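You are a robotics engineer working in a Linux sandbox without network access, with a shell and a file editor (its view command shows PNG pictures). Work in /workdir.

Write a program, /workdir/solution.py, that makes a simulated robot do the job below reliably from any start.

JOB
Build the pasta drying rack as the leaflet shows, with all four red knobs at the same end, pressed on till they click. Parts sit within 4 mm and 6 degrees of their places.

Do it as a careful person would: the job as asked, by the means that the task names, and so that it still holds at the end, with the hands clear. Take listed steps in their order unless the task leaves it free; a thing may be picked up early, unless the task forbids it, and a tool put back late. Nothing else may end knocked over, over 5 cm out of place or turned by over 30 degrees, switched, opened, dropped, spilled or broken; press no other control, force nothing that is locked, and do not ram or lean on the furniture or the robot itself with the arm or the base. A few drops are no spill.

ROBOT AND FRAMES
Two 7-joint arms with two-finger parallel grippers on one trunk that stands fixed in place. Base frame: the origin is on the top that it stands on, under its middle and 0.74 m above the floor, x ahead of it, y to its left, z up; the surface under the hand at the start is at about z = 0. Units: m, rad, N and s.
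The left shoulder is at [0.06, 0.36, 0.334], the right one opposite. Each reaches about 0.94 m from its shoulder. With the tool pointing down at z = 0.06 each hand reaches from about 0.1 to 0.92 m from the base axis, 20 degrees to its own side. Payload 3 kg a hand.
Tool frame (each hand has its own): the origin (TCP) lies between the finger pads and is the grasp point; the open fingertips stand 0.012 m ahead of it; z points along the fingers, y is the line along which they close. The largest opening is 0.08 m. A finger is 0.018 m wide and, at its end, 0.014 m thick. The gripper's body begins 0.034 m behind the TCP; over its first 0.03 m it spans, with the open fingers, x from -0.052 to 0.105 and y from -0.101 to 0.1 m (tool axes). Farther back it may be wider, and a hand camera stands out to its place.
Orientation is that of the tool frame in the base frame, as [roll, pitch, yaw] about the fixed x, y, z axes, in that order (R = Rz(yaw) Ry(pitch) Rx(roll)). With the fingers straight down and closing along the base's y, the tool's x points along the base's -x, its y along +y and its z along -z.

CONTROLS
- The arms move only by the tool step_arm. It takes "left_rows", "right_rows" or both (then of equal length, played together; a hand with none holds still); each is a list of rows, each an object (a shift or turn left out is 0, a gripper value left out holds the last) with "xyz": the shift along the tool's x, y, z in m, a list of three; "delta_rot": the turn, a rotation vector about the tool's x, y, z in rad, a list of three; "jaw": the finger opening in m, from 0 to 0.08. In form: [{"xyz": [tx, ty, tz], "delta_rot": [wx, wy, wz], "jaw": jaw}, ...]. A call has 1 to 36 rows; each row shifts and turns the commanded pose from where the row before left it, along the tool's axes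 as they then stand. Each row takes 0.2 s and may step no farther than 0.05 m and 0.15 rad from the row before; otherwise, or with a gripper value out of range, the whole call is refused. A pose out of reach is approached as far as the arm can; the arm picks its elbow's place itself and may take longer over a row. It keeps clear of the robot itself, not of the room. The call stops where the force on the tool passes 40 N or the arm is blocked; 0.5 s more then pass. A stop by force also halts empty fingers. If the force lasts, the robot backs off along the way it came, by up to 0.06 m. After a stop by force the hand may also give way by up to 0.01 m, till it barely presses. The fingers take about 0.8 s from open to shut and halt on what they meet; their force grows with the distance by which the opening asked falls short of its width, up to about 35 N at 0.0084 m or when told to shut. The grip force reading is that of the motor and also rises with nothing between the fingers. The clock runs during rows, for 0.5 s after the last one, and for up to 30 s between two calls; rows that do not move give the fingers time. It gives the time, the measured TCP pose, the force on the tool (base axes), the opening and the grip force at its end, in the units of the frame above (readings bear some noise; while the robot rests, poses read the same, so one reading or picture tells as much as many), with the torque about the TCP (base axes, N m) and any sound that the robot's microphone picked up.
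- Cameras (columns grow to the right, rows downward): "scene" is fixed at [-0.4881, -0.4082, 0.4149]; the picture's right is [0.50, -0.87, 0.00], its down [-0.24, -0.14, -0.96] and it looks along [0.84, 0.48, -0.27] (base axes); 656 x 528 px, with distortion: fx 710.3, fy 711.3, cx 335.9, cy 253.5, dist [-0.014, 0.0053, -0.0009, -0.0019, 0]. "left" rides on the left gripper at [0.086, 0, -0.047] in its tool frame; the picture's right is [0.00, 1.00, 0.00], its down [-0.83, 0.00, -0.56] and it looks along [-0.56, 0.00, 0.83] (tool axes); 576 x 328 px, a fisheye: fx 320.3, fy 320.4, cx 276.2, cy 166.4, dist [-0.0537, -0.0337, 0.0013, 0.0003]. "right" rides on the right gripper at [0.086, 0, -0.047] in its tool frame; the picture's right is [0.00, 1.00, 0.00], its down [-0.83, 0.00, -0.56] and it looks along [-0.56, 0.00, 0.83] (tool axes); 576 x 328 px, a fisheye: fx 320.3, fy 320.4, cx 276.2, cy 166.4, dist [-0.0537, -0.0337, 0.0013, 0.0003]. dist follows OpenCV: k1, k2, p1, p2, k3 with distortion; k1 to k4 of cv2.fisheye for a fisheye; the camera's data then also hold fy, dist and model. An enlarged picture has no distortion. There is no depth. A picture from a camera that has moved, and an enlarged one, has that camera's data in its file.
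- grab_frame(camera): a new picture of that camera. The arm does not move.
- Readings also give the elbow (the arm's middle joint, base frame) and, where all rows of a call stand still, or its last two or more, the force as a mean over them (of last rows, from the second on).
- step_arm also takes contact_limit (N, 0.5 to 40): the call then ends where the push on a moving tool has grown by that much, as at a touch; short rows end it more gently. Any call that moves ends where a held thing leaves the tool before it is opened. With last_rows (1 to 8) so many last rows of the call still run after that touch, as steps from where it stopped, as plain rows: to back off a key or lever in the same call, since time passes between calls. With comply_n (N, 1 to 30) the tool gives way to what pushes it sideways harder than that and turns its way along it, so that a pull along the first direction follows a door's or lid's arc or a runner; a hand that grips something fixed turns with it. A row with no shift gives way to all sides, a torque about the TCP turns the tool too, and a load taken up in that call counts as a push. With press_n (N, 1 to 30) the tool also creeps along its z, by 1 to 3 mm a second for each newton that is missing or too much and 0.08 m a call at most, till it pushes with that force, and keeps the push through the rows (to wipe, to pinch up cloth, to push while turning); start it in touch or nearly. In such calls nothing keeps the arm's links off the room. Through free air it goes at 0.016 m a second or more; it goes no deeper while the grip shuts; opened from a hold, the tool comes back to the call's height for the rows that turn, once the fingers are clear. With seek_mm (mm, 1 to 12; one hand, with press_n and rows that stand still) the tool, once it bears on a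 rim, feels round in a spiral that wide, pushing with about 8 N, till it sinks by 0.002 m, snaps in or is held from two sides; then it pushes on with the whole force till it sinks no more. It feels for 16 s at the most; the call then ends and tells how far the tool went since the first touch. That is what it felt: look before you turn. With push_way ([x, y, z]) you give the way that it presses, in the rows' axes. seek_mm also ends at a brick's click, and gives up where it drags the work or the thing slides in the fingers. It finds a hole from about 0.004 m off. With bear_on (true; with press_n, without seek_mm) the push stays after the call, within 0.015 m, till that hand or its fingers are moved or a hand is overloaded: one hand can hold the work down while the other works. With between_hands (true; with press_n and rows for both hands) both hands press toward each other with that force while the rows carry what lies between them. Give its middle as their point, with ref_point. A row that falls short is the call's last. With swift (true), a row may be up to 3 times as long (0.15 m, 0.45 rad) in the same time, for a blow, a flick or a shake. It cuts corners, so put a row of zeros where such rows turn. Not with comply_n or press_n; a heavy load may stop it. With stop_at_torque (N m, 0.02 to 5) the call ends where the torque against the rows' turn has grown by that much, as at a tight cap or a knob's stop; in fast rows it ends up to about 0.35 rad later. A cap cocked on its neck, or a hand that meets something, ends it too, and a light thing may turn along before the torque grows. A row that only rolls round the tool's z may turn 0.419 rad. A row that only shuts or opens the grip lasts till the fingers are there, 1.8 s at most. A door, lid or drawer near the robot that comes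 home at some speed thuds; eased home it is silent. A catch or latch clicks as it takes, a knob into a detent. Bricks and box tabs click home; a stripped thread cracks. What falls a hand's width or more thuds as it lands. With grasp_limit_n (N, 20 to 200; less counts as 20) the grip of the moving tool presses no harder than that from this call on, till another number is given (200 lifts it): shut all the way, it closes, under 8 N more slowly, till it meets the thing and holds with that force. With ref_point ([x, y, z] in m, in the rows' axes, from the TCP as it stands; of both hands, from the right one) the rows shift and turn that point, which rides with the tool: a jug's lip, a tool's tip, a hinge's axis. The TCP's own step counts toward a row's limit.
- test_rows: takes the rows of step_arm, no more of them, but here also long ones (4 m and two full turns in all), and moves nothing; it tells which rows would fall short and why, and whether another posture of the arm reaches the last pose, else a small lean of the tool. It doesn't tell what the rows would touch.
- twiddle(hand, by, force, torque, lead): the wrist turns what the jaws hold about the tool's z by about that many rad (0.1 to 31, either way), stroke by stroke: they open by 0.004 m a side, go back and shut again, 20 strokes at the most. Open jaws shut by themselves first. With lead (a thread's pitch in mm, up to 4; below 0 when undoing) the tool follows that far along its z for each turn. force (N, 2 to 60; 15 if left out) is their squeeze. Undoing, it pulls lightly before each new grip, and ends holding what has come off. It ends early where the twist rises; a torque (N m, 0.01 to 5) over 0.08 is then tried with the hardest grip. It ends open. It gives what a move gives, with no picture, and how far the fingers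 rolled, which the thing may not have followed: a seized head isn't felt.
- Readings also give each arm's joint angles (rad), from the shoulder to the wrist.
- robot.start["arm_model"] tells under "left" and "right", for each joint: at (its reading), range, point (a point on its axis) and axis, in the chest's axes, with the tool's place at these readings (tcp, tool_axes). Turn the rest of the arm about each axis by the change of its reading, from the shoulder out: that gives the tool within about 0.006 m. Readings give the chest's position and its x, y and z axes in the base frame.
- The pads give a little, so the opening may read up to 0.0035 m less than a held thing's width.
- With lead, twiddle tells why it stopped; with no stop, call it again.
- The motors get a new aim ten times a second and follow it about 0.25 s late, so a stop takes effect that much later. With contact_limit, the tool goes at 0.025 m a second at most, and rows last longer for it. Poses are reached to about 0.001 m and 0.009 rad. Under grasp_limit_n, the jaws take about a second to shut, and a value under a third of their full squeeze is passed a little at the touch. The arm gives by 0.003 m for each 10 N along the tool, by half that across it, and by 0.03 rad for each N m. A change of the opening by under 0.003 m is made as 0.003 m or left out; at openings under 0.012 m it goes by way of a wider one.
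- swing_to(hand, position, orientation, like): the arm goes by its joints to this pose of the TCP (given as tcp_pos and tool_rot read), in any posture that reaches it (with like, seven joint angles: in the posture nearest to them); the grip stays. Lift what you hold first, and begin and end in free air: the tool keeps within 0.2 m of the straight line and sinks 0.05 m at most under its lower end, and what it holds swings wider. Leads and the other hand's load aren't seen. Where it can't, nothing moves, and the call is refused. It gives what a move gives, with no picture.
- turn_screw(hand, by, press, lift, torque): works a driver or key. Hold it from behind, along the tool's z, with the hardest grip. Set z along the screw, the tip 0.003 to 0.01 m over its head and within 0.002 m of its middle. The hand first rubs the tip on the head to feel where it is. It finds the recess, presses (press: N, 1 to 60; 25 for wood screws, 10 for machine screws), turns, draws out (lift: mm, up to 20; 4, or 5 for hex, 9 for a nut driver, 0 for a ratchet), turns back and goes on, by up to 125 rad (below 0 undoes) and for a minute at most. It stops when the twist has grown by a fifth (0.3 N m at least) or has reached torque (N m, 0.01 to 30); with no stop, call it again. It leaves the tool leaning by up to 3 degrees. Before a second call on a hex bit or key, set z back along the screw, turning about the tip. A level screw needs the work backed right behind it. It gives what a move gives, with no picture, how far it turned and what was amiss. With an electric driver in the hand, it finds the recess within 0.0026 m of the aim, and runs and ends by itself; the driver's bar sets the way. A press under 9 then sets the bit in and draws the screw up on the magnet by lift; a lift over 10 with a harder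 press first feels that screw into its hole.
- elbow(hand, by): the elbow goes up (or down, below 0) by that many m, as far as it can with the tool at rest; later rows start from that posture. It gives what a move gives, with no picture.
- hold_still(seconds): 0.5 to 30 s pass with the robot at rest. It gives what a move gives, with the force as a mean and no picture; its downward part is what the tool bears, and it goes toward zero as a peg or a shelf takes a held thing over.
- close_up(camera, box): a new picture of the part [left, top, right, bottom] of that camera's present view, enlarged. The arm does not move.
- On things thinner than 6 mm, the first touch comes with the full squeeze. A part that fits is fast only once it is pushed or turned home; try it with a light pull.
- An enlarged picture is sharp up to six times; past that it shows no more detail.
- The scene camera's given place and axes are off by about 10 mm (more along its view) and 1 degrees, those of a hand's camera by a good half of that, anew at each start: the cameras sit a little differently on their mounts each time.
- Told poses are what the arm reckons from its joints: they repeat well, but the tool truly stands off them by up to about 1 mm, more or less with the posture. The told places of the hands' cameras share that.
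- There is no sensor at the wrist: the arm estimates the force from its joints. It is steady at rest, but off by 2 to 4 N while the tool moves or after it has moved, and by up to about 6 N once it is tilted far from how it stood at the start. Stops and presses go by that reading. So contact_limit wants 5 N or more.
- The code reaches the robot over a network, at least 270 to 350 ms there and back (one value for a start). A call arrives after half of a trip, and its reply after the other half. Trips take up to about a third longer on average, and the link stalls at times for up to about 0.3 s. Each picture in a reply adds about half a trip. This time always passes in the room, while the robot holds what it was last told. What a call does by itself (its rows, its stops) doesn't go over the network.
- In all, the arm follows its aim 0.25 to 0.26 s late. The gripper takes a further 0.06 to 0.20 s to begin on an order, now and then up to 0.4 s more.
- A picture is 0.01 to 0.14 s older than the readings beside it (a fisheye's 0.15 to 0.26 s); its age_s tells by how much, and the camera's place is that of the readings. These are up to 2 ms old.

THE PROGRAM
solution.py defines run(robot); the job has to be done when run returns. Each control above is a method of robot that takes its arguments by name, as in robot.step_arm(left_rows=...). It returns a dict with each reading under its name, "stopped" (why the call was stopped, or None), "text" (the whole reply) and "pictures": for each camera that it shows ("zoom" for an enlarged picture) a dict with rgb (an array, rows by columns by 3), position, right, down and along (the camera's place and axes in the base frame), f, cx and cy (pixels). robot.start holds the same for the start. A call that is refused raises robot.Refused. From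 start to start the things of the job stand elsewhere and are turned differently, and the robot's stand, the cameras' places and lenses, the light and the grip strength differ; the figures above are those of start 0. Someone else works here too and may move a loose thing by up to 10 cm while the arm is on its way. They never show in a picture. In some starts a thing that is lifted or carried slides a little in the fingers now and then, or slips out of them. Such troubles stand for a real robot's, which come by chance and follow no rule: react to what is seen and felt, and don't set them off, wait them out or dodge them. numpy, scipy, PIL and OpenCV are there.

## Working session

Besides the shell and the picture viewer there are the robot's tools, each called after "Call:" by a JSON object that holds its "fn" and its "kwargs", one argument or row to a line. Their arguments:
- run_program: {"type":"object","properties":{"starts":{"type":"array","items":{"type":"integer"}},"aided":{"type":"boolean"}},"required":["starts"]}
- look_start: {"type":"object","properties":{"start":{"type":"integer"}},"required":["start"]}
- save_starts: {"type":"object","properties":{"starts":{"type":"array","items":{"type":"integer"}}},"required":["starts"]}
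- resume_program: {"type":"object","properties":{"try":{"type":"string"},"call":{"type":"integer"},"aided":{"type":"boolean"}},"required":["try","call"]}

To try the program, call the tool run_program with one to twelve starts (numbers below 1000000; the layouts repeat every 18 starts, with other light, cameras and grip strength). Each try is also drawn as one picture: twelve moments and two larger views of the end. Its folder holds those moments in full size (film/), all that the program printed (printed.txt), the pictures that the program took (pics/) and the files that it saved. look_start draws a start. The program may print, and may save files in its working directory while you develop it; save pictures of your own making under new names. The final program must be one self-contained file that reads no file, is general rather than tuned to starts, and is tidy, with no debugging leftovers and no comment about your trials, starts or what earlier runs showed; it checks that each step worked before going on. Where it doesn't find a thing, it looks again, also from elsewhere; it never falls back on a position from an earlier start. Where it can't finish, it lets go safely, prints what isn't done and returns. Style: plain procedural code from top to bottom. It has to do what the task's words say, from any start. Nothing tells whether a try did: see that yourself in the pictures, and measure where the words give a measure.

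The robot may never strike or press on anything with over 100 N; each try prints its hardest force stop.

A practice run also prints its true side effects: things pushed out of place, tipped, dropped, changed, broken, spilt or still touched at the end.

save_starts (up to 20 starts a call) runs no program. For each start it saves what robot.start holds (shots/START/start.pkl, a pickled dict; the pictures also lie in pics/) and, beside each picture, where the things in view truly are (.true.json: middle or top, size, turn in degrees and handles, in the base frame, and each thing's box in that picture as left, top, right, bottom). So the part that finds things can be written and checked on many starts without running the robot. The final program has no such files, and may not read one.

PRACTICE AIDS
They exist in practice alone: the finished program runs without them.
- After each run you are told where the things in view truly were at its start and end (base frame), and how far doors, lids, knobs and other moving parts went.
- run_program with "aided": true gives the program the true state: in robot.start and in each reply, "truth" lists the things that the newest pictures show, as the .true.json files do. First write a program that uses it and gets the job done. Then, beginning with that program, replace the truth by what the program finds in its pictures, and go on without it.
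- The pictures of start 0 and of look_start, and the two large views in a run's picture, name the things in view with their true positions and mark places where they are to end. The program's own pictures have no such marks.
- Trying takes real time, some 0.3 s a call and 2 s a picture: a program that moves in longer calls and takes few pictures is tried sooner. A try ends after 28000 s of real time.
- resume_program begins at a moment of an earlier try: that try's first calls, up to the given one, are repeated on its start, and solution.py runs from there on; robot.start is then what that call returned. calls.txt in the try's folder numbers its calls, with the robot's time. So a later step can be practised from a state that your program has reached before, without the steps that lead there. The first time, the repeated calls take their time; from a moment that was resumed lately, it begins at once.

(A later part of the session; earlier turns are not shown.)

```bash
cd /workdir && cat src/c_vision.py src/z_run.py src/f_base.py src/y_begin.py
```

```text
# ---------------------------------------------------------------- pictures

def told_pose(picture):
    axes = np.c_[picture['right'], picture['down'], picture['along']]
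    return frame(picture['position'], Rotation.from_matrix(axes).as_matrix())


def exact_tool(hand, picture=None):
    """The tool's pose by way of its camera's told place, which bears less noise than the readings."""
    told = told_pose(picture or call('grab_frame', camera=hand)['pictures'][hand])
    mounts = S.mounts[hand]
    mounts[tuple(np.round(joints(hand), 1))] = inv(tool(hand)) @ told
    mean = np.mean(list(mounts.values()), axis=0)
    return told @ inv(frame(mean[:3, 3], Rotation.from_matrix(mean[:3, :3]).as_matrix()))


def snap(hand, point, half):
    """An undistorted close-up from this hand that reaches half to either side of the point."""
    lens = S.lens[hand]
    height, width = lens['rgb'].shape[:2]
    seen = apply(inv(tool(hand) @ S.eye[hand]), point)
    ends = (seen[:2] + [(-half, 0), (half, 0)]) / max(seen[2], 0.02)
    matrix = np.array([[lens['f'], 0, lens['cx']], [0, lens['fy'], lens['cy']], [0, 0, 1]])
    ends = cv2.fisheye.distortPoints(ends[None], matrix, np.array(lens['dist'], float))[0]
    left, row = int(np.clip(ends[0, 0], 0, width - 40)), int(np.clip(ends[:, 1].mean(), 8, height - 8))
    box = [left, row - 8, int(np.clip(ends[1, 0], left + 40, width)), row + 8]
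    picture = call('close_up', camera=hand, box=box)['pictures']['zoom']
    pose = exact_tool(hand, picture)
    return SimpleNamespace(rgb=picture['rgb'].astype(np.float32), f=picture['f'], hand=hand, tool=pose,
                           centre=np.array([picture['cx'], picture['cy']]) - 0.5, pose=pose @ S.eye[hand],
                           opening=opening(hand), hands=[hand_blocks(h) for h in HANDS])


def viewpoint(hand, point, heading, elevation, distance):
    """The tool pose whose camera sees the point from that far, toward heading, from that elevation."""
    sight = np.interp(elevation, (30, 90), (42, 20))  # angle of the line of sight off the fingers
    pose = downward((0, 0, 0), heading, elevation - 90 + sight)
    ray = (turn('z', heading) @ turn('y', elevation))[:3, 0]
    pose[:3, 3] = point - distance * ray - apply(pose, S.eye[hand][:3, 3])
    return pose


def look(hand, point, half, stations):
    """A close-up from the first of the stations (heading, elevation, distance) that the hand gets to."""
    for station in stations:
        pose = viewpoint(hand, np.array(point), *station)
        if reachable(hand, [pose], opening(hand), margin=0.015, load=S.held[hand]) and travel(hand, pose):
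            return snap(hand, point, half)
    raise Setback(f'the {hand} hand found no place to look from')


def look_down(hand, point, half, distance):
    bearing = np.degrees(np.arctan2(*(np.array(point) - S.arm[hand].points[0])[1::-1]))
    stations = [(bearing / 2 + h, e, distance + d) for d in (0, 0.08, 0.16, 0.24) for e in (90, 100, 75)
                for h in (0, 50, -50)]
    return look(hand, point, half, stations)


def in_hue(picture):
    """The picture without its shadows and highlights."""
    rgb = picture.rgb + 4
    return SimpleNamespace(**{**vars(picture), 'rgb': 400 * rgb / rgb.sum(2, keepdims=True)})


def project(picture, points):
    """Pixels of points given in the camera's frame."""
    return points[..., :2] / np.maximum(points[..., 2:], 1e-3) * picture.f + picture.centre


# ---------------------------------------------------------------- fitting models to edges

WIDE = (0.006, 0.004, 0.002, 0.001)  # how far edges are sought in each round of a fit from a rough guess


def outline(picture, edges, seen):
    """The samples that face the camera, for a model posed at seen in the camera's frame."""
    toward = unit(inv(seen)[:3, 3] - edges[:, :3])
    points = edges[:, :3] + edges[:, 12:] * unit(np.cross(edges[:, 3:6], toward))
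    ahead = apply(seen, points)
    pixels = project(picture, ahead)
    tangents = unit(project(picture, apply(seen, points + 1e-4 * edges[:, 3:6])) - pixels)
    facing = np.maximum((edges[:, 6:9] * toward).sum(1), (edges[:, 9:12] * toward).sum(1)) >= 0
    inside = ((pixels > 4) & (pixels < np.array(picture.rgb.shape[1::-1]) - 5)).all(1)
    keep = facing & inside & (ahead[:, 2] > 0.02)
    return points[keep], pixels[keep], tangents[keep], ahead[keep, 2]


def scan(picture, edges, seen, reach):
    """Colour steps within reach (m) across the model's edges: their offsets (px) and strengths."""
    points, pixels, tangents, depth = outline(picture, edges, seen)
    if len(points) < 8:
        return None
    span = max(2., reach * picture.f / np.median(depth))
    normals, offsets = tangents[:, ::-1] * (-1, 1), np.arange(-span - 3, span + 3, 0.5)
    across = pixels[:, None] + offsets[:, None] * normals[:, None]
    strips = np.array([cv2.remap(picture.rgb, (across + a * tangents[:, None]).astype(np.float32), None,
                                 cv2.INTER_CUBIC, borderMode=cv2.BORDER_REPLICATE) for a in range(-2, 3)])
    slope = 2 * norm(gaussian_filter1d(strips.mean(0), 1.6, axis=1, order=1), axis=2)
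    skew = norm(gaussian_filter1d(strips[3:].sum(0) - strips[:2].sum(0), 1.6, axis=1), axis=2) / 6
    before, here, after = slope[:, :-2], slope[:, 1:-1], slope[:, 2:]
    peak = (here > before) & (here >= after) & (here > np.maximum(2.5, 2 * skew[:, 1:-1]))
    offsets = offsets[1:-1] + peak * 0.25 * (before - after) / np.minimum(before - 2 * here + after, -1e-6)
    return SimpleNamespace(picture=picture, points=points, pixels=pixels, normals=normals, span=span,
                           offsets=offsets, strength=peak * here / (here + 8),
                           near=np.maximum(1.2, 0.0004 * picture.f / depth))


def fit(views, spread, reaches):
    """Fits parameters, expected within spread of zero, to views (picture, edges, parameters -> seen).

    Gives the parameters and the share of the model that lies on edges, in which rare directions count more.
    """
    values, spread = np.zeros(len(spread)), np.maximum(spread, 1e-7)
    for reach in reaches:
        scans = [(scan(picture, edges, place(values), reach), place) for picture, edges, place in views]
        scans = [(s, place) for s, place in scans if s]
        if not scans:
            return values, 0.

        def offsets(trial):
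            return [((project(s.picture, apply(place(trial), s.points)) - s.pixels) * s.normals).sum(1)
                    for s, place in scans]

        for narrow in (0.7, 0.5, 0.35, 0.25):
            now, misses, weights = offsets(values), [], []
            for at, (s, _) in zip(now, scans):
                score = s.strength * np.exp(-0.5 * ((s.offsets - at[:, None]) / max(0.7, s.span * narrow)) ** 2)
                best = np.arange(len(at)), score.argmax(1)
                misses.append(s.offsets[best] - at)
                weights.append(score[best])
            now, misses, weights = map(np.concatenate, (now, misses, weights))
            slopes = np.array([np.concatenate(offsets(values + e)) - now for e in 1e-6 * np.eye(len(values))]) / 1e-6
            weighted = 0.1 * slopes * weights
            values = values + np.linalg.solve(weighted @ slopes.T + np.diag(spread ** -2),
                                              weighted @ misses - values / spread ** 2)
    on_edge = (abs(misses) < np.concatenate([s.near for s, _ in scans])) & (weights > 0)
    rarity = np.concatenate([1 / (abs(s.normals @ s.normals.T) > 0.8).sum(1) for s, _ in scans])
    return values, (on_edge.mean() + on_edge @ rarity / max(rarity.sum(), 2 * len(scans))) / 2


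def in_sight(eye, points, hands, apart=()):
    """Which of the points no hand or known thing hides from a camera at eye."""
    things = [t for t in S.things if t.shape.hides and not any(t is a for a in apart)]
    into, half = placed_blocks(hands + [(t.shape.blocks, t.pose) for t in things])
    eye = in_blocks(into, eye[None, :3, 3])
    rays = in_blocks(into, points) - eye + 1e-9
    a, b = (half - 0.0005 - eye) / rays, (0.0005 - half - eye) / rays
    enter, leave = np.minimum(a, b).max(2), np.maximum(a, b).min(2)
    return ~((enter < leave) & (enter * norm(rays, axis=2) > 0.03) & (enter < 1)).any(0)


def locate(pictures, shape, guess, spread, reaches=(0.004, 0.002, 0.001), apart=(), pointing=0.):
    """Refines a part's pose within spread (three shifts in m, three turns in rad, in its own axes).

    With pointing (rad), the pictures' own poses are corrected too, so that they agree on the part.
    """
    def eye(i, values):
        return pictures[i].pose @ frame(axes=rotation([*values[6 + 2 * i:8 + 2 * i], 0]))

    itself = note(shape, guess)
    views = [(in_hue(p) if shape.glossy else p,
              shape.edges[in_sight(p.pose, apply(guess, shape.edges[:, :3]), p.hands, apart)],
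              lambda values, i=i: inv(eye(i, values)) @ guess @ twist(values)) for i, p in enumerate(pictures)]
    forget(itself)
    values, share = fit(views, np.r_[spread, [pointing] * 2 * len(pictures)], reaches)
    for i, picture in enumerate(pictures):
        picture.pose = eye(i, values)
    return guess @ twist(values), share


def best_fit(pictures, shape, trials, spread, enough, favour=0., reaches=WIDE, **options):
    """Locates a part from each trial pose in turn till its share is enough; gives the best pose and its share.

    The first trial's fit stands unless another one is better by more than favour.
    """
    fits = []
    for guess in trials:
        fits.append(locate(list(map(copy, pictures)), shape, guess, spread, reaches, **options))
        if fits[-1][1] > enough:
            break
    return max(fits, key=lambda item: item[1] + favour * (item is fits[0]))


# ---------------------------------------------------------------- calibrating the hand cameras

def calibrate_on_fingers(hand):
    """Finds how the camera truly sits on the hand from its view of the fingers at three openings."""
    pictures = []
    for width in (0.012, 0.04, OPEN):
        set_jaw(hand, width)
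        pictures.append(snap(hand, apply(tool(hand), (0, 0, -0.005)), 0.035 + width / 2))
    ticks = np.arange(-0.02, 0.0201, 0.0008)
    trials = np.array(list(product(ticks, ticks, np.arange(-0.036, 0.0361, 0.0024))), np.float32)
    score = 0
    for picture in pictures:
        points, _, tangents, _ = outline(picture, finger_edges(picture.opening)[::3], inv(S.eye[hand]))
        smooth = cv2.GaussianBlur(picture.rgb, (0, 0), 0.005 * picture.f)
        dx, dy = (cv2.Sobel(smooth, -1, *order) for order in ((1, 0), (0, 1)))
        for point, tangent in zip(apply(inv(S.eye[hand]), points), tangents):
            u, v = np.clip(np.rint(project(picture, point - trials)).astype(int), 0, len(smooth) - 1).T
            across = norm(dx[v, u] * tangent[1] - dy[v, u] * tangent[0], axis=1)
            along = norm(dx[v, u] * tangent[0] + dy[v, u] * tangent[1], axis=1)
            score = score + across / (across + 3 * along + 30)
    rough = S.eye[hand] @ frame(trials[score.argmax()])
    views = [(p, finger_edges(p.opening), lambda six: inv(twist(six) @ rough)) for p in pictures]
    six, share = fit(views, [0.005] * 3 + [0.02] * 3, (0.0015, 0.0008, 0.0004))
    require(share > 0.8, f'the {hand} camera does not make out its fingers')
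    S.eye[hand] = twist(six) @ rough


def calibrate_on_base(hand):
    """Finds the camera's tilt, which the fingers show poorly, from three views of the base."""
    middle, mount = S.base.pose[:3, 3], S.eye[hand]
    pictures = [look(hand, middle, 0.15, [(heading * h, elevation, d) for d in (0.28, 0.36, 0.44) for h in (1, 0.6)])
                for heading, elevation in ((-80 * SIDE[hand], 55), (0, 90), (80 * SIDE[hand], 80))]
    views = [(p, BASE.edges[in_sight(p.pose, apply(S.base.pose, BASE.edges[:, :3]), p.hands)],
              lambda values, p=p: inv(p.tool @ twist(values) @ mount) @ S.base.pose @ twist(values[6:]))
             for p in pictures]
    spread = (0.0002, 0.0002, 0.0002, 0.002, 0.008, 0.002, 0.004, 0.004, 0.001, 0.001, 0.001, 0.03)
    values, share = fit(views, spread, WIDE)
    require(share > 0.6, 'the base is not where it was put')
    S.eye[hand], S.base.pose = twist(values) @ mount, S.base.pose @ twist(values[6:])



def look_around():
    """Gets to know the table and the cameras, and finds the parts."""
    for hand in HANDS:
        slide(hand, (0, 0, max(0, 0.4 - tool(hand)[2, 3])), step=0.04)
    for hand in HANDS:
        travel(hand, downward((0.4, 0.36 * SIDE[hand], 0.4), 0))
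    for hand in HANDS:
        measure_table(hand)
        calibrate_on_fingers(hand)
    survey(LEAFLET, BASE, UPRIGHT, TRAY, ROD, KNOB)


def draw_back(hand):
    """Takes a hand back to where it last stood in free air, with its part if it still has it."""
    if not laden(hand) and opening(hand) > 0.003 and S.read[hand + '_finger_force'] > 10:
        set_jaw(hand, min(OPEN, opening(hand) + 0.01))
    move(hand, S.haven[hand], step=0.008, contact_limit=15)


def find_rack():
    """Finds the base anew, wherever it has been pushed, and the fitted parts with it."""
    pictures, fits = rack_views(0.27), []
    for guess in [S.base.pose] + [pose for picture in pictures for _, pose in guesses(picture, BASE)]:
        move_rack(crosswise(guess))
        move_rack(locate(pictures, BASE, S.base.pose, PLAY['base'], WIDE, [S.base])[0])
        shares = [locate(pictures, part.shape, part.pose, PLAY[part.shape.name], WIDE, [part])[1]
                  for part in S.rack.values() if part.shape.hides]
        fits.append((S.base.pose, sum(shares)))
    move_rack(max(fits, key=lambda item: item[1])[0])
    inspect()


def attempt(step, *arguments, tries=9):
    """Does a step. After a setback it draws back, looks at the rack and begins anew, now and then with a new grip."""
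    for count in range(tries):
        try:
            if count % 4 == 3:
                for hand in HANDS:
                    put_back(hand)
            if count and S.rack:
                find_rack()
            return step(*arguments)
        except Setback as trouble:
            print(f'Setback: {trouble}.')
            S.in_vain += 1
            for hand in HANDS:
                draw_back(hand)
    raise Setback(f'{tries} tries have failed')


def clear_hands():
    """Lays down what a hand still holds where it was taken from, and takes both hands out of the way."""
    for hand in sorted(HANDS, key=laden):
        try:
            put_back(hand)
            require(park(hand), 'its way is blocked')
        except Setback as trouble:
            print(f'The {hand} hand is not at its rest: {trouble}.')


def run(robot):
    begin(robot)
    steps = [('finding the parts', look_around), ('setting the base', set_base),
             *((f'upright {n}', fit_upright, x) for n, x in enumerate((-SLOT_X, SLOT_X), 1)),
             ('the tray', fit_tray),
             *((f'rod {n}', fit_rod, y) for n, y in enumerate(HOLES, 1)),
             *((f'knob {n}', fit_knob, y) for n, y in enumerate(HOLES, 1)),
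             ('truing up', true_up)]
    try:
        while steps:
            attempt(*steps[0][1:])
            steps.pop(0)
        print('The rack is built.')
    except Setback as trouble:
        print(f'Giving up, as {trouble}. Not done: {", ".join(step[0] for step in steps)}.')
    clear_hands()

# ---------------------------------------------------------------- step 1: the base

RIB_WIDTH, RIB_GRIP = 0.064, 0.0133


def clutter():
    """Points (x, y) of all that stands round the base."""
    picture = look_down('right', (0.3, 0.09, 0), 0.39, 0.55)
    covered = cv2.morphologyEx((redness(picture) > 0.17).astype(np.uint8), cv2.MORPH_OPEN, np.ones((5, 5)))
    own = project(picture, apply(inv(picture.pose) @ S.base.pose, BASE.skin * (1.05, 1.1, 1)))
    cv2.fillConvexPoly(covered, cv2.convexHull(own.astype(np.int32)), 0)
    pixels = np.vstack([np.argwhere(covered > cv2.erode(covered, None))[::3], 12 * np.argwhere(covered[::12, ::12])])
    points = [on_plane(picture, pixels[:, ::-1], BOARD)]
    points += [apply(thing.pose, thing.shape.edges[::3, :3]) for thing in S.things if thing is not S.base]
    points += [circle(0, 0.085, 1, count=60)[:, [1, 2, 0]] + S.arm[hand].points[0] * (1, 1, 0) for hand in HANDS]
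    points = np.vstack(points + [circle(0, 0.05, 1)[:, [1, 2, 0]]])
    return points[points[:, 2] < 0.06, :2]


def crowding(obstacles, places):
    """For the base at each of the places (x, y, yaw): near 0 if it stands well clear, over 1 if it touches."""
    local = (obstacles @ (1, 1j) - (places[:, :2] @ (1, 1j))[:, None]) * np.exp(-1j * np.radians(places[:, 2:]))
    return np.exp(-np.maximum(abs(local.real) - 0.125, abs(local.imag) - 0.06).min(1) / 0.005)


def base_ways(obstacles, pose):
    """Ways, the best first, on which the base can slide and turn to lie crosswise between the hands."""
    wish = (min([0.37] + [leaflet.pose[0, 3] - 0.095 for leaflet in loose(LEAFLET)]), 0.06, -90)
    goals = np.array(list(product(np.arange(0.29, 0.42, 0.01), np.arange(-0.05, 0.25, 0.005), range(-100, -79, 5))))
    feed = goals[:, 0] - 0.33 * np.cos(np.radians(goals[:, 2]))  # how far ahead the left hand starts a rod
    awkward = abs(goals - wish) @ (0.6, 0.05, 0.0003) + 0.5 * abs(feed - wish[0])
    crowded = np.hstack([crowding(obstacles, some) for some in np.array_split(goals, 30)])
    goal = goals[np.argmin(crowded ** 2 + 0.2 * crowded + awkward)]
    start, ways = np.r_[pose[:2, 3], yaw_of(pose) % 180 - 180], []
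    for x, y, yaw in product(np.arange(0.16, 0.42, 0.02), np.arange(-0.04, 0.24, 0.007), goal[2] + (0, 180, -180)):
        stops = np.array([start, (x, y, start[2]), (x, y, yaw), (*goal[:2], yaw)])
        ways.append(np.vstack([np.linspace(a, b, 2 + int(norm((b - a) * (100, 100, 0.25))))
                               for a, b in zip(stops, stops[1:])]))
    return sorted(ways, key=lambda way: crowding(obstacles, way).sum() + 0.003 * len(way))


def set_base():
    """Takes the base by its ribs and sets it where the rods can run from the left hand to the right."""
    hand = 'right'
    S.base = next_loose(hand, BASE)
    obstacles = clutter()
    for tilt, way, heading in product((0, 15, -15, 30, -30), base_ways(obstacles, S.base.pose)[:80], (180, 0)):
        height = BASE_TOP + RIB_GRIP + 0.001 * bool(tilt)
        poses = [downward((x, y, height), yaw + heading, tilt) for x, y, yaw in way]
        if reachable(hand, poses[::3], OPEN, apart=[S.base], margin=0.01):
            break
    else:
        raise Setback('there is no room to turn the base')
    lift = 0.005 + BOARD * (crowding(obstacles, way).max() > 0.2)  # where it is tight, over the boards' edges
    close_on(hand, S.base, inv(S.base.pose) @ poses[0], RIB_WIDTH, OPEN)
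    grasp = inv(S.base.pose) @ tool(hand)
    slide(hand, (0, 0, lift), step=0.003)
    arrived = move(hand, *[shift(z=lift) @ pose for pose in poses], step=0.012, spin=0.08, contact_limit=10)
    if opening(hand) > RIB_WIDTH - 0.004:
        slide(hand, (0, 0, -lift), step=0.003)
    S.base.pose = crosswise(tool(hand) @ inv(grasp))
    let_go(hand, OPEN, (0, 0, 0.06))
    require(arrived, 'the base did not follow the hand')
    for hand in ('right', 'left'):
        park(OTHER[hand])
        calibrate_on_base(hand)
    enlist(S.base, 0)



# ---------------------------------------------------------------- the job

def begin(robot):
    start = robot.start
    S.robot, S.read, S.lens = robot, dict(start), start['pictures']
    S.chest, S.heard, S.in_vain = frame(start['chest position']), [], 0
    S.things, S.emptied, S.barred, S.rack, S.threaded = [], [], [], {}, None
    S.table_low, S.table_high = np.array([-2., -2, 0]), np.array([2., 2, 2])
    S.arm, S.aim, S.haven, S.eye, S.held, S.mounts, S.table = {}, {}, {}, {}, {}, {}, {}
    for hand in HANDS:
        arm = start['arm_model'][hand]
        low, high = np.array(arm['range']).T
        S.arm[hand] = SimpleNamespace(
            at=np.array(arm['at']), low=low + 0.04, high=high - 0.04, points=np.array(arm['point']),
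            axes=unit(np.array(arm['axis'])),
            tool=frame(arm['tcp'], Rotation.from_matrix(np.transpose(arm['tool_axes'])).as_matrix()))
        S.aim[hand], S.haven[hand], S.held[hand], S.mounts[hand] = tool(hand), tool(hand), None, {}
        S.eye[hand] = inv(tool(hand)) @ told_pose(S.lens[hand])
```

```bash
cd /workdir && cat src/d_find.py; cat dev/off.py; cat dev/ed.py; cat res.sh build.sh t; cat dev/dbg.py
```

```text
# ---------------------------------------------------------------- finding things

BOARD = 0.01
EITHER_WAY = (frame(), turn('z', 180))
FLAT = turn('z', -90) @ turn('y', -90)  # an upright on its face, with its bar along x
# How things may rest: length, width and height of the rectangle that shows from above, and the
# poses that the thing can have under it.
RESTS = {
    'base': [(0.25, 0.12, BASE_TOP, [frame()])],
    'upright': [(0.17, 0.012, 0.178, [shift(z=-0.018) @ turn('z', 90)]),
                *((0.17, 0.036, 0.016 * n, [shift(z=-0.006) @ way @ FLAT for way in EITHER_WAY]) for n in (1, 2, 3))],
    'tray': [(0.13, 0.05, TRAY_HEIGHT + under, [shift(z=-TRAY_HEIGHT)]) for under in (BOARD, 0, BASE_TOP)],
    'rod': [(SHAFT, 0.01, 0.026, [way @ shift(-SHAFT / 2) for way in EITHER_WAY])],
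    'leaflet': [(0.42, 0, 0, EITHER_WAY)]}
REDNESS = {'base': (0.17, 0.7), 'upright': (0.15, 0.7), 'tray': (-0.3, 0.28), 'rod': (0.15, 0.6),
           'knob': (0.75, 4), 'leaflet': (0.07, 0.35)}
LEAST_SCORE = {'base': 0.85, 'upright': 0.67, 'tray': 0.8, 'rod': 0.55, 'knob': 0.5, 'leaflet': 0.6}
LEAST_SHARE = {'base': 0.7, 'upright': 0.55, 'tray': 0.6, 'rod': 0.42, 'knob': 0.55}
COUNT = {'leaflet': 1, 'base': 1, 'upright': 2, 'tray': 1, 'rod': 4, 'knob': 4}
OVERVIEWS = {'left': ((0.38, 0.42), (0.36, 0.22)), 'right': ((0.36, -0.27), (0.31, -0.03))}
SIDESTEPS = ((0, 0), (0.06, 0.09), (0.03, -0.12), (-0.07, 0.02))


def redness(picture):
    """How much redder than the table each pixel is; a hand's first overview gives the table's colour."""
    rgb = cv2.GaussianBlur(picture.rgb, (0, 0), 1) + 4
    ratio = np.log(rgb[..., 0] / rgb[..., 1])
    return ratio - S.table.setdefault(picture.hand, np.percentile(ratio, 30))


def on_plane(picture, pixels, height):
    """Where the lines of sight through these pixels meet the level plane at that height."""
    rays = np.c_[(np.reshape(pixels, (-1, 2)) - picture.centre) / picture.f, np.ones(np.size(pixels) // 2)]
    rays, eye = rays @ picture.pose[:3, :3].T, picture.pose[:3, 3]
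    return eye + rays * (height - eye[2]) / np.minimum(rays[:, 2:], -1e-3)


def rectangles(picture, length, width, height, cell=0.0016):
    """Scores and level poses of the rectangles of that size, at that height, whose sides show best."""
    middle = on_plane(picture, picture.centre, height)[0]
    size = int(np.clip(1.25 * norm(middle - picture.pose[:3, 3]) * len(picture.rgb) / picture.f / cell, 50, 600))
    lens = np.array([[picture.f, 0, picture.centre[0]], [0, picture.f, picture.centre[1]], [0, 0, 1]])
    grid = cell * np.array([[1, 0, -size / 2], [0, 1, -size / 2], [0, 0, 0], [0, 0, 1 / cell]])
    rgb = cv2.GaussianBlur(picture.rgb, (0, 0), 0.5 * len(picture.rgb) / size)

    def sides(across, along, run, apart):
        edge = cv2.dilate(across / (across + 2 * along + 25), np.ones((3, 1)))
        edge = cv2.blur(edge, (int(run / cell) | 1, 1), borderType=cv2.BORDER_CONSTANT)
        edge = np.pad(edge, ((round(apart / cell / 2),) * 2, (0, 0)))
        return np.sqrt(abs(edge[-size:] * edge[:size]))

    peaks = []
    for yaw in np.arange(0, 180, 1.25):
        plane = level(middle, yaw) @ grid
        top = cv2.warpPerspective(rgb, lens @ (inv(picture.pose) @ plane)[:3], (size, size),
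                                  flags=cv2.INTER_LINEAR | cv2.WARP_INVERSE_MAP, borderValue=[np.nan] * 3)
        dx, dy = (np.nan_to_num(np.sqrt(cv2.Sobel(top, -1, *order) ** 2 @ np.ones(3, np.float32)))
                  for order in ((1, 0), (0, 1)))
        score = cv2.blur(sides(dy, dx, length, width) * (1 + sides(dx.T, dy.T, width, length).T), (3, 3))
        rows, columns = np.nonzero((score == cv2.dilate(score, np.ones((7, 21)))) & (score > 0.35))
        peaks += [(score[r, c], yaw, (plane @ (c, r, 1))[:3]) for r, c in zip(rows, columns)]
    found = []
    for score, yaw, place in sorted(peaks, key=lambda peak: -peak[0]):
        if len(found) < 14 and all(norm(apply(inv(pose), place) * (0.4, 1, 0)) > 0.006 for _, pose in found):
            found.append((score, level(place, yaw)))
    return found


def red_spots(picture, height):
    """Places of knob-sized red spots that are no part of a larger pattern."""
    scale = picture.f / norm(on_plane(picture, picture.centre, height)[0] - picture.pose[:3, 3])

    def blobs(mask, bridge):
        mask = cv2.morphologyEx(mask.astype(np.uint8), cv2.MORPH_CLOSE, np.ones((int(bridge * scale) | 1,) * 2))
        _, labels, stats, middles = cv2.connectedComponentsWithStats(mask)
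        return labels, stats[:, cv2.CC_STAT_AREA] / (2 * KNOB_RADIUS * scale) ** 2, middles

    red = redness(picture) > REDNESS['knob'][0]
    labels, areas, _ = blobs(red, 0.024)
    _, areas, middles = blobs(red & (areas[labels] < 5), 0.005)
    inside = np.minimum(middles, len(red) - middles).min(1) > 0.035 * scale
    return on_plane(picture, middles[inside & (areas > 0.45) & (areas < 2.2)], height)


def guesses(picture, shape):
    """Scores and rough poses at which the picture may show a thing of this shape."""
    if shape is KNOB:
        lies = [turn('z', yaw) for yaw in range(0, 360, 30)] + [turn('y', 90), turn('y', -90)]
        return [(1, frame(place) @ lie) for under in (BOARD, 0)
                for place in red_spots(picture, KNOB_RADIUS + under) for lie in lies]
    if shape is LEAFLET:
        silhouette = 1000 * np.clip(redness(picture), 0.03, 0.09).astype(np.float32)
        picture = SimpleNamespace(**{**vars(picture), 'rgb': np.dstack([silhouette] * 3)})
    return [(score, top @ lie) for *rectangle, lies in RESTS[shape.name]
            for score, top in rectangles(picture, *rectangle) for lie in lies]


def in_own_axes(pose, spread):
    """A spread given in the base frame's axes, as locate() takes it."""
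    return np.sqrt(np.reshape(spread, (2, 3)) ** 2 @ pose[:3, :3] ** 2).ravel()


def looks_like(picture, shape, pose):
    """Whether most of a thing at this pose would be in sight, and its colour shows there."""
    points = apply(pose, shape.core)
    pixels = np.rint(project(picture, apply(inv(picture.pose), points))).astype(int)
    seen = ((pixels >= 0) & (pixels < len(picture.rgb))).all(1) & in_sight(picture.pose, points, picture.hands)
    low, high = REDNESS[shape.name]
    return seen.mean() > 0.6 and low < np.median(redness(picture)[pixels[seen, 1], pixels[seen, 0]]) < high


def vacant(shape, pose):
    """Whether there is room on the table for a thing at this pose."""
    into, half = placed_blocks([(thing.shape.blocks, thing.pose) for thing in S.things])
    depth = (half - abs(in_blocks(into, apply(pose, shape.core)))).min(2).max(0, initial=-1)
    middle = apply(pose, shape.middle)
    on_table = np.minimum(S.table_high - middle, middle - S.table_low)[:2].min() > 0.04 and middle[0] > 0.05
    return on_table and np.mean(depth > -0.002) < 0.2 and depth.max() < 0.007


def detect(pictures, shape):
    """Notes and gives the missing things of this shape, as far as the pictures show them."""
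    fits = []
    for picture in pictures:
        for score, guess in guesses(picture, shape):
            if vacant(shape, guess) and looks_like(picture, shape, guess):
                spread = in_own_axes(guess, (0.004, 0.004, 0.002, 0.005, 0.005, 0.2))
                pose, _ = locate([picture], shape, guess, spread, WIDE)
                pose, share = locate([p for p in pictures if p.hand == picture.hand], shape, pose, spread, WIDE)
                fits.append((score * share, pose))
    return [note(shape, pose) for score, pose in sorted(fits, key=lambda item: -item[0])
            if score > LEAST_SCORE[shape.name] and missing(shape) and vacant(shape, pose)]


def missing(shape):
    return sum(thing.shape is shape for thing in S.things) < COUNT[shape.name]


def loose(shape):
    return [thing for thing in S.things if thing.shape is shape and not thing.fitted]


def table_edge(picture, start, end, outward):
    """How far the table reaches outward: up to the first long straight edge beyond the line from start to end."""
    grid = np.linspace(start, end, 100) + np.arange(0, 0.6, 0.002)[:, None, None] * outward
    pixels = project(picture, apply(inv(picture.pose), grid)).astype(np.float32)
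    top = np.log(cv2.remap(cv2.GaussianBlur(picture.rgb, (0, 0), 1), pixels, None, cv2.INTER_LINEAR) + 10)
    share = (norm(top[6:] - top[:-6], axis=2) > 0.16).mean(1)
    return grid[np.argmax(share > 0.8 * share.max()) + 5, 0]


def measure_table(hand):
    """Finds the table's colour and its edges on this hand's side. The arms keep within the edges."""
    side = SIDE[hand]
    redness(look_down(hand, (0.38, 0.36 * side, 0) + sidestep(), 0.39, 0.55))
    picture = snap(hand, (0.42, 0.56 * side, 0), 0.42)
    edge = table_edge(picture, (0.05, 0.5 * side, 0), (0.5, 0.5 * side, 0), (0, side, 0))
    (S.table_high if side > 0 else S.table_low)[1] = edge[1] + 0.01 * side
    if side < 0:
        S.table_high[0] = table_edge(picture, (0.55, -0.5, 0), (0.55, -0.2, 0), (1, 0, 0))[0] + 0.01


def sidestep():
    """A shift of the place to look from, which is another one after each look in vain."""
    return np.array([*SIDESTEPS[S.in_vain % len(SIDESTEPS)], 0])


def overviews():
    pictures = []
    for hand in HANDS:
        park(OTHER[hand])
        pictures += [look_down(hand, (x, y, 0) + sidestep(), 0.39, 0.55) for x, y in OVERVIEWS[hand]]
    return pictures


def survey(*shapes):
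    """Finds the loose things of these shapes afresh; looks from other places too while some are missing."""
    stale = sum(map(loose, shapes), [])
    for _ in range(3):
        pictures = overviews()
        for thing in stale:
            forget(thing)
        for shape in shapes:
            detect(pictures, shape)
        if not any(map(missing, shapes)):
            return
        S.in_vain += 1


def examine(hand, thing):
    """Looks closely at a loose thing from two sides; gives it as it stands now."""
    shape, middle = thing.shape, apply(thing.pose, thing.shape.middle)
    half, distance = shape.radius + 0.04, shape.radius + 0.2
    above = look_down(hand, middle, half, distance)
    forget(thing)
    found = detect([above], shape)
    if not found and looks_like(above, shape, thing.pose):
        found = [note(shape, thing.pose)]
    require(found, f'the {shape.name} is gone')
    thing = min(found, key=lambda other: norm(apply(other.pose, shape.middle) - middle))
    across = (yaw_of(thing.pose) + 90 * (shape is not ROD)) % 180 - 90
    stations = [(across + side + h, e, distance + d) for e in (55, 70) for h in (0, 25, -25, 50, -50)
                for d in (0, 0.1) for side in (0, 180)]
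    middle = apply(thing.pose, shape.middle)
    pictures = [above, look(hand, middle, half, stations)]
    trials = [twist([*middle + 0.008 * rise * unit(above.pose[:3, 3] - middle), 0.14 * roll, 0.14 * pitch, 0])
              @ frame(-middle) @ thing.pose
              for rise, roll, pitch in sorted(product(range(-3, 4), (-1, 0, 1), (-1, 0, 1)), key=norm)]
    spread = in_own_axes(thing.pose, (0.003, 0.003, 0.005, 0.03, 0.03, 0.1))
    pointing = 0.002 if S.rack else 0.006  # the cameras' tilt is well known only once the base is set
    rough, _ = best_fit(pictures, shape, trials, spread, 0.9, 0.08, apart=[thing], pointing=pointing)
    pose, share = locate(pictures, shape, rough, spread, WIDE, [thing], pointing)
    if shape is ROD or shape is KNOB:
        pose = pose @ turn('x', -np.degrees(np.arctan2(*pose[2, 1:3])))
    forget(thing)
    require(share > LEAST_SHARE[shape.name] and vacant(shape, pose), f'the {shape.name} is gone')
    return note(shape, pose)

# offline helpers: load src + logs
import pickle, sys, os, glob
import numpy as np, cv2
G={}
def load(parts=None):
    fs=sorted(glob.glob('/workdir/src/*.py'))
    src=''.join(open(f).read() for f in fs)
    exec(compile(src,'solution','exec'),G)
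    return G
load(); globals().update(G)
np.set_printoptions(precision=3,suppress=True,linewidth=200)
def rawlog(run):
    return sum((pickle.load(open(f,'rb')) for f in glob.glob('/workdir/runs/%s/log.pkl'%run) or sorted(glob.glob('/workdir/data/log_%s_*.pkl'%run))),[])
def runs(prefix): return [f.split('/')[-1] for f in sorted(glob.glob('/workdir/runs/%s*'%prefix))]
def pics(run,by=None):
    L=rawlog(run)
    out=[]
    for d in L:
        if by and by not in d['by']: continue
        d=dict(d); d['rgb']=cv2.imdecode(d['rgb'],1).astype(np.float32); out.append(SimpleNamespace(**d))
    return out
def bgr(p): return np.ascontiguousarray(p.rgb.astype(np.uint8)[...,::-1])
def sheet(ims,cols,out='/workdir/tmp/m.png',labels=None):
    h=max(i.shape[0] for i in ims); w=max(i.shape[1] for i in ims); T=[]
    for n,i in enumerate(ims):
        if i.ndim==2: i=np.dstack([i]*3)
        t=np.zeros((h,w,3),np.uint8); t[:i.shape[0],:i.shape[1]]=i
        if labels: cv2.putText(t,str(labels[n]),(4,14),0,0.5,(0,255,255),1)
        T.append(t)
    while len(T)%cols: T.append(np.zeros_like(T[0]))
    cv2.imwrite(out,np.vstack([np.hstack(T[i:i+cols]) for i in range(0,len(T),cols)]))
SH={v.name:v for v in G.values() if isinstance(v,SimpleNamespace) and hasattr(v,'edges')}
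def draw(p,fits,size=576,crop=None,edges=None):
    """fits: list of (shape, pose in camera frame)"""
    im=bgr(p); o=np.zeros(2); n=len(im)
    if crop:
        px=np.vstack([project(p,apply(s,sh.skin)) for sh,s in fits]); lo,hi=px.min(0),px.max(0)
        n=int(min(len(im),(hi-lo).max()*crop)); o=np.clip((lo+hi)/2-n/2,0,len(im)-n).astype(int)
        im=im[o[1]:o[1]+n,o[0]:o[0]+n]
    k=size/n; im=cv2.resize(im,(size,size),interpolation=cv2.INTER_CUBIC if k>1 else cv2.INTER_AREA)
    for sh,seen in fits:
        it=note(sh,p.pose@seen); e=sh.edges[in_sight(p.pose,apply(it.pose,sh.edges[:,:3]),p.hands)]; forget(it)
        s=scan(p,e,seen,0.001)
        if s is None: continue
        ok=((s.strength>0)&(abs(s.offsets)<s.near[:,None])).any(1)
        for q,g in zip(s.pixels,ok):
            q=(q-o+.5)*k-.5
            cv2.circle(im,(int(round(q[0])),int(round(q[1]))),1,(0,255,0) if g else (255,0,255),-1)
    return im
def fake(start=2):
    st=pickle.load(open('/workdir/shots/%d/start.pkl'%start,'rb'))
    begin(SimpleNamespace(start=st))
def put(hand,pose,jaw=None):
    q=posture(hand,pose); assert q is not None
    S.read[hand+'_joint angles']=q; S.read[hand+'_tcp_pos']=pose[:3,3]; S.read[hand+'_tool_rot']=Rotation.from_matrix(pose[:3,:3]).as_euler('xyz'); S.aim[hand]=pose
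    if jaw is not None: S.read[hand+'_gripper_width']=jaw
    return q
def T(p,r): return frame(np.array(p)*1e-3,Rotation.from_euler('xyz',r,degrees=True).as_matrix())
def state(run,n):
    class Un(pickle.Unpickler):
        def persistent_load(self,n): return G[n.upper()]
    fake(int(run.split('start')[1])%18); vars(S).update(Un(open('/workdir/runs/%s/state%d.pkl'%(run,n),'rb')).load())
    for h in HANDS: put(h,S.aim[h])
def why(hand,pose,jaw,load=None,apart=()):
    q=posture(hand,pose) if pose.ndim==2 else pose
    if q is None: return 'no posture'
    import inspect
    out={}
    def prof(fr,ev,arg):
        if ev=='return' and fr.f_code.co_name=='clearance':
            for k,v in fr.f_locals.items():
                if k.startswith('to_') and v.min()<.02: out[k]=(round(float(v.min())*1e3,1),[int(i) for i in np.unravel_index(v.argmin(),v.shape)],v.shape)
    sys.setprofile(prof); clearance(hand,q,surroundings(hand,apart),jaw,load); sys.setprofile(None)
    return out
import re,glob
def _file(a):
    fs=[f for f in sorted(glob.glob('/workdir/src/*.py')) if a in open(f).read()]
    assert len(fs)==1,(a,fs); return fs[0]
def sub(a,b):
    f=_file(a); s=open(f).read(); assert s.count(a)==1,(a,s.count(a)); open(f,'w').write(s.replace(a,b))
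def fn(new,name=None):
    name=name or re.search(r'def (\w+)\(',new).group(1)
    f=_file('\ndef %s('%name); s=open(f).read(); i=s.index('\ndef %s('%name)+1
    m=re.search(r'\n\n\n+(?=\S)|\n*\Z',s[i:]); new=new.strip('\n')
    open(f,'w').write(s[:i]+new+s[i+m.start():] if new else s[:i]+s[i+m.end():])
#!/bin/bash
# usage: res.sh RUN CALL [dev file] : build with the state saved at that call
cd /workdir && ./build.sh $3 && python3 - "$1" "$2" <<'X'
import sys,zlib,base64
b=open('/workdir/runs/%s/state%s.pkl'%tuple(sys.argv[1:3]),'rb').read()
open('/workdir/solution.py','a').write('_N0=%s\n_STATE=%r\n'%(sys.argv[2],base64.b64encode(zlib.compress(b))))
X
#!/bin/bash
# usage: build.sh [dev/xN.py ...]  (always appends the debug wrapper)
cd /workdir && cat src/*.py "$@" dev/dbg.py > solution.py && python3 -m py_compile solution.py && wc -l solution.py
#!/bin/bash
# usage: t RUN FROM N [width]
./tr.sh "$1" "$2" ${4:-200} | python3 dev/sq.py | sed 's/\(> pick.\{100\}\).*/\1/; s/\(> lay_fingers.\{7\}\).*/\1/; s/,1[23][0-9]\.[0-9]\]0/]0/g' | grep -v CHECKPOINT | sed "s/the force on the tool changed.*got\"//" | grep -v "${5:-^$}" | head -$3


# ======== DEBUG
import warnings; warnings.simplefilter("ignore")
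import sys, pickle as _pk, time as _tm, functools as _ft, traceback as _tb
np.set_printoptions(precision=1,suppress=True,linewidth=200)
_LOG=[]; _OUT=[]
def P(*a): _OUT.append(' '.join(str(x) for x in a))
def _fmt(v):
    if isinstance(v,np.ndarray) and v.shape==(4,4): return 'T%s%s'%(np.round(v[:3,3]*1e3,1).tolist(),np.round(Rotation.from_matrix(v[:3,:3]).as_euler('xyz',degrees=True),1).tolist())
    if isinstance(v,np.ndarray): return str(np.round(v*1e3,1).tolist()) if v.size<8 else 'arr'
    if isinstance(v,SimpleNamespace): return getattr(v,'name',None) or ('pic%d'%v.n if hasattr(v,'n') else (v.shape.name+_fmt(v.pose) if hasattr(v,'shape') else 'ns'))
    if isinstance(v,(list,tuple)): return '['+','.join(_fmt(x) for x in v[:6])+']'
    if isinstance(v,float): return '%.4g'%v
    return str(v)[:40]
_snap=snap
def snap(hand,point,half):
    p=_snap(hand,point,half); p.n=len(_LOG)
    _LOG.append(dict(vars(p),rgb=cv2.imencode('.png',p.rgb.astype(np.uint8))[1],things=[(t.shape.name,t.pose,t.fitted) for t in S.things],truth=S.read.get('truth'),fits=[],by=[f.name for f in _tb.extract_stack()[:-1] if f.name!='g'][-4:],eye=S.eye[hand],table=dict(S.table),call=_N[0],point=point,half=half))
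    return p
_locate=locate
def locate(pictures,shape,guess,*a,**k):
    r=_locate(pictures,shape,guess,*a,**k)
    st=[f.name for f in _tb.extract_stack()]
    if 'detect' not in st and sys._getframe(1).f_code.co_name not in ('best_fit','find_rack'):
        for p in pictures: _LOG[p.n]['fits'].append((shape.name,inv(p.pose)@r[0],r[1],guess,a))
        if 'inspect' in st:
            if True: _Q.append('%s%s%.2f'%(shape.name[0],_fmt((r[0] if shape is BASE else inv(S.base.pose)@r[0])[:3,3]),r[1]))
        elif len(a)<2 or a[1][0]<.007: P('     locate',shape.name,[p.n for p in pictures],_fmt(r[0]),'d',gap(frame(),inv(guess)@r[0])*1e3,'q %.2f'%r[1])
    return r
_best_fit=best_fit
def best_fit(pictures,shape,trials,*a,**k):
    r=_best_fit(pictures,shape,trials,*a,**k)
    if sys._getframe(1).f_code.co_name!='refit':
        for p in pictures: _LOG[p.n]['fits'].append((shape.name,inv(p.pose)@r[0],r[1],trials[0],a))
        P('     best',shape.name,[p.n for p in pictures],_fmt(r[0]),'d',gap(frame(),inv(trials[0])@r[0])*1e3,'q %.2f'%r[1])
    return r
_Q=[]; _inspect=inspect
def inspect():
    try: return _inspect()
    finally: P('   inspect',len(_LOG)-1,*_Q); _Q.clear()
_steer=steer
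def steer(hand,places):
    r=_steer(hand,places); d=inv(places[-1])@held_pose(hand)
    if len(places)>1: P('     steer',r,_fmt(d[:3,3]),_fmt(apply(d,TIP)-TIP) if hand=='left' else '',force(hand))
    return r
_call=call; _N=[0]; _FLIM=[9]
def call(control,**k):
    _N[0]+=1
    try: r=_call(control,**k)
    except Exception as e: P('     REFUSED',control,e); raise
    x=[l for l in r['text'].split('\n') if not l.startswith(('time_s','left_','right_','chest','taken','every row','head pan','stops so far','hardest press')) and 'joints allow' not in l and 'times; it has' not in l]
    x=[l.replace(' (the readings are from after the stop)','').replace('; the commanded pose is now the measured one','') for l in x]
    hs=[h for h in HANDS if h+'_rows' in k or k.get('hand')==h]
    if x or any(norm(force(h))>_FLIM[0] for h in hs): P('     #%d %.1fs'%(_N[0],S.read['time_s']),control,str(x)[:260] if x else '',*['%s F%s M%s p%s w%.1f'%(h[0],force(h),np.round(S.read[h+'_moment'],2).tolist(),_fmt(tool(h)[:3,3]),1e3*opening(h)) for h in hs])
    return r
def _trace(name,always):
    f=globals().get(name)
    if f is None: return
    def g(*a,**k):
        if always==2: P('#%d %.1fs > %s'%(_N[0],S.read['time_s'],name),_fmt(a))
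        r=f(*a,**k)
        if always or r is None or r is False or r is np.False_: P('  #%d %.1fs %s'%(_N[0],S.read['time_s'],name),_fmt(a[:1]+a[1:][-1:]) if always<1 else '','->',_fmt(r))
        return r
    globals()[name]=g
for _n in 'move travel look swing'.split(): _trace(_n,0)
for _n in 'stands_true'.split(): _trace(_n,1)
for _n in 'set_base fit_upright fit_tray fit_rod fit_knob examine survey pick lay_fingers put_down true_up find_rack find_threaded'.split(): _trace(_n,2)
def _checkpoint():
    d={k:v for k,v in vars(S).items() if k not in ('robot','read')}
    class Pk(_pk.Pickler):
        def persistent_id(self,o): return o.name if isinstance(o,SimpleNamespace) and hasattr(o,'edges') and o.name.upper() in globals() else None
    Pk(open('state%d.pkl'%_N[0],'wb')).dump(d); P('CHECKPOINT',_N[0])
def _resume():
    if '_STATE' not in globals(): return False
    import io,base64,zlib
    class Un(_pk.Unpickler):
        def persistent_load(self,n): return globals()[n.upper()]
    vars(S).update(Un(io.BytesIO(zlib.decompress(base64.b64decode(_STATE)))).load()); _N[0]=_N0
    return True
_begin=begin
def begin(robot):
    if '_STATE' in globals(): S.robot,S.read=robot,dict(robot.start); _resume()
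    else: _begin(robot)
_attempt=attempt; _K=[0]
def attempt(step,*a):
    _K[0]+=1
    if _K[0]<getattr(S,'step',0): return
    if _K[0]>globals().get('_LAST',99): raise SystemError('last')
    S.step=_K[0]; _checkpoint(); _attempt(step,*a)
_print=print
def print(*a):
    e=sys.exc_info()[1]
    P('#%d %.1fs PRINT'%(_N[0],S.read['time_s']),*a,[f.name for f in _tb.extract_tb(e.__traceback__) if f.name not in ('g','require')][1:] if e else ''); _print(*a)
_run=run
def run(robot):
    t=_tm.time(); c=_tm.process_time()
    try: _run(robot)
    except Setback as e: P('SETBACK',e,[f.name for f in _tb.extract_tb(e.__traceback__) if f.name!='g'][2:])
    except Exception: P(_tb.format_exc()[-900:])
    finally:
        P('real %.0f cpu %.0f pics %d'%(_tm.time()-t,_tm.process_time()-c,len(_LOG)))
        _pk.dump(_LOG,open('log.pkl','wb')); open('trace.txt','w').write('\n'.join(_OUT)+'\n')
```

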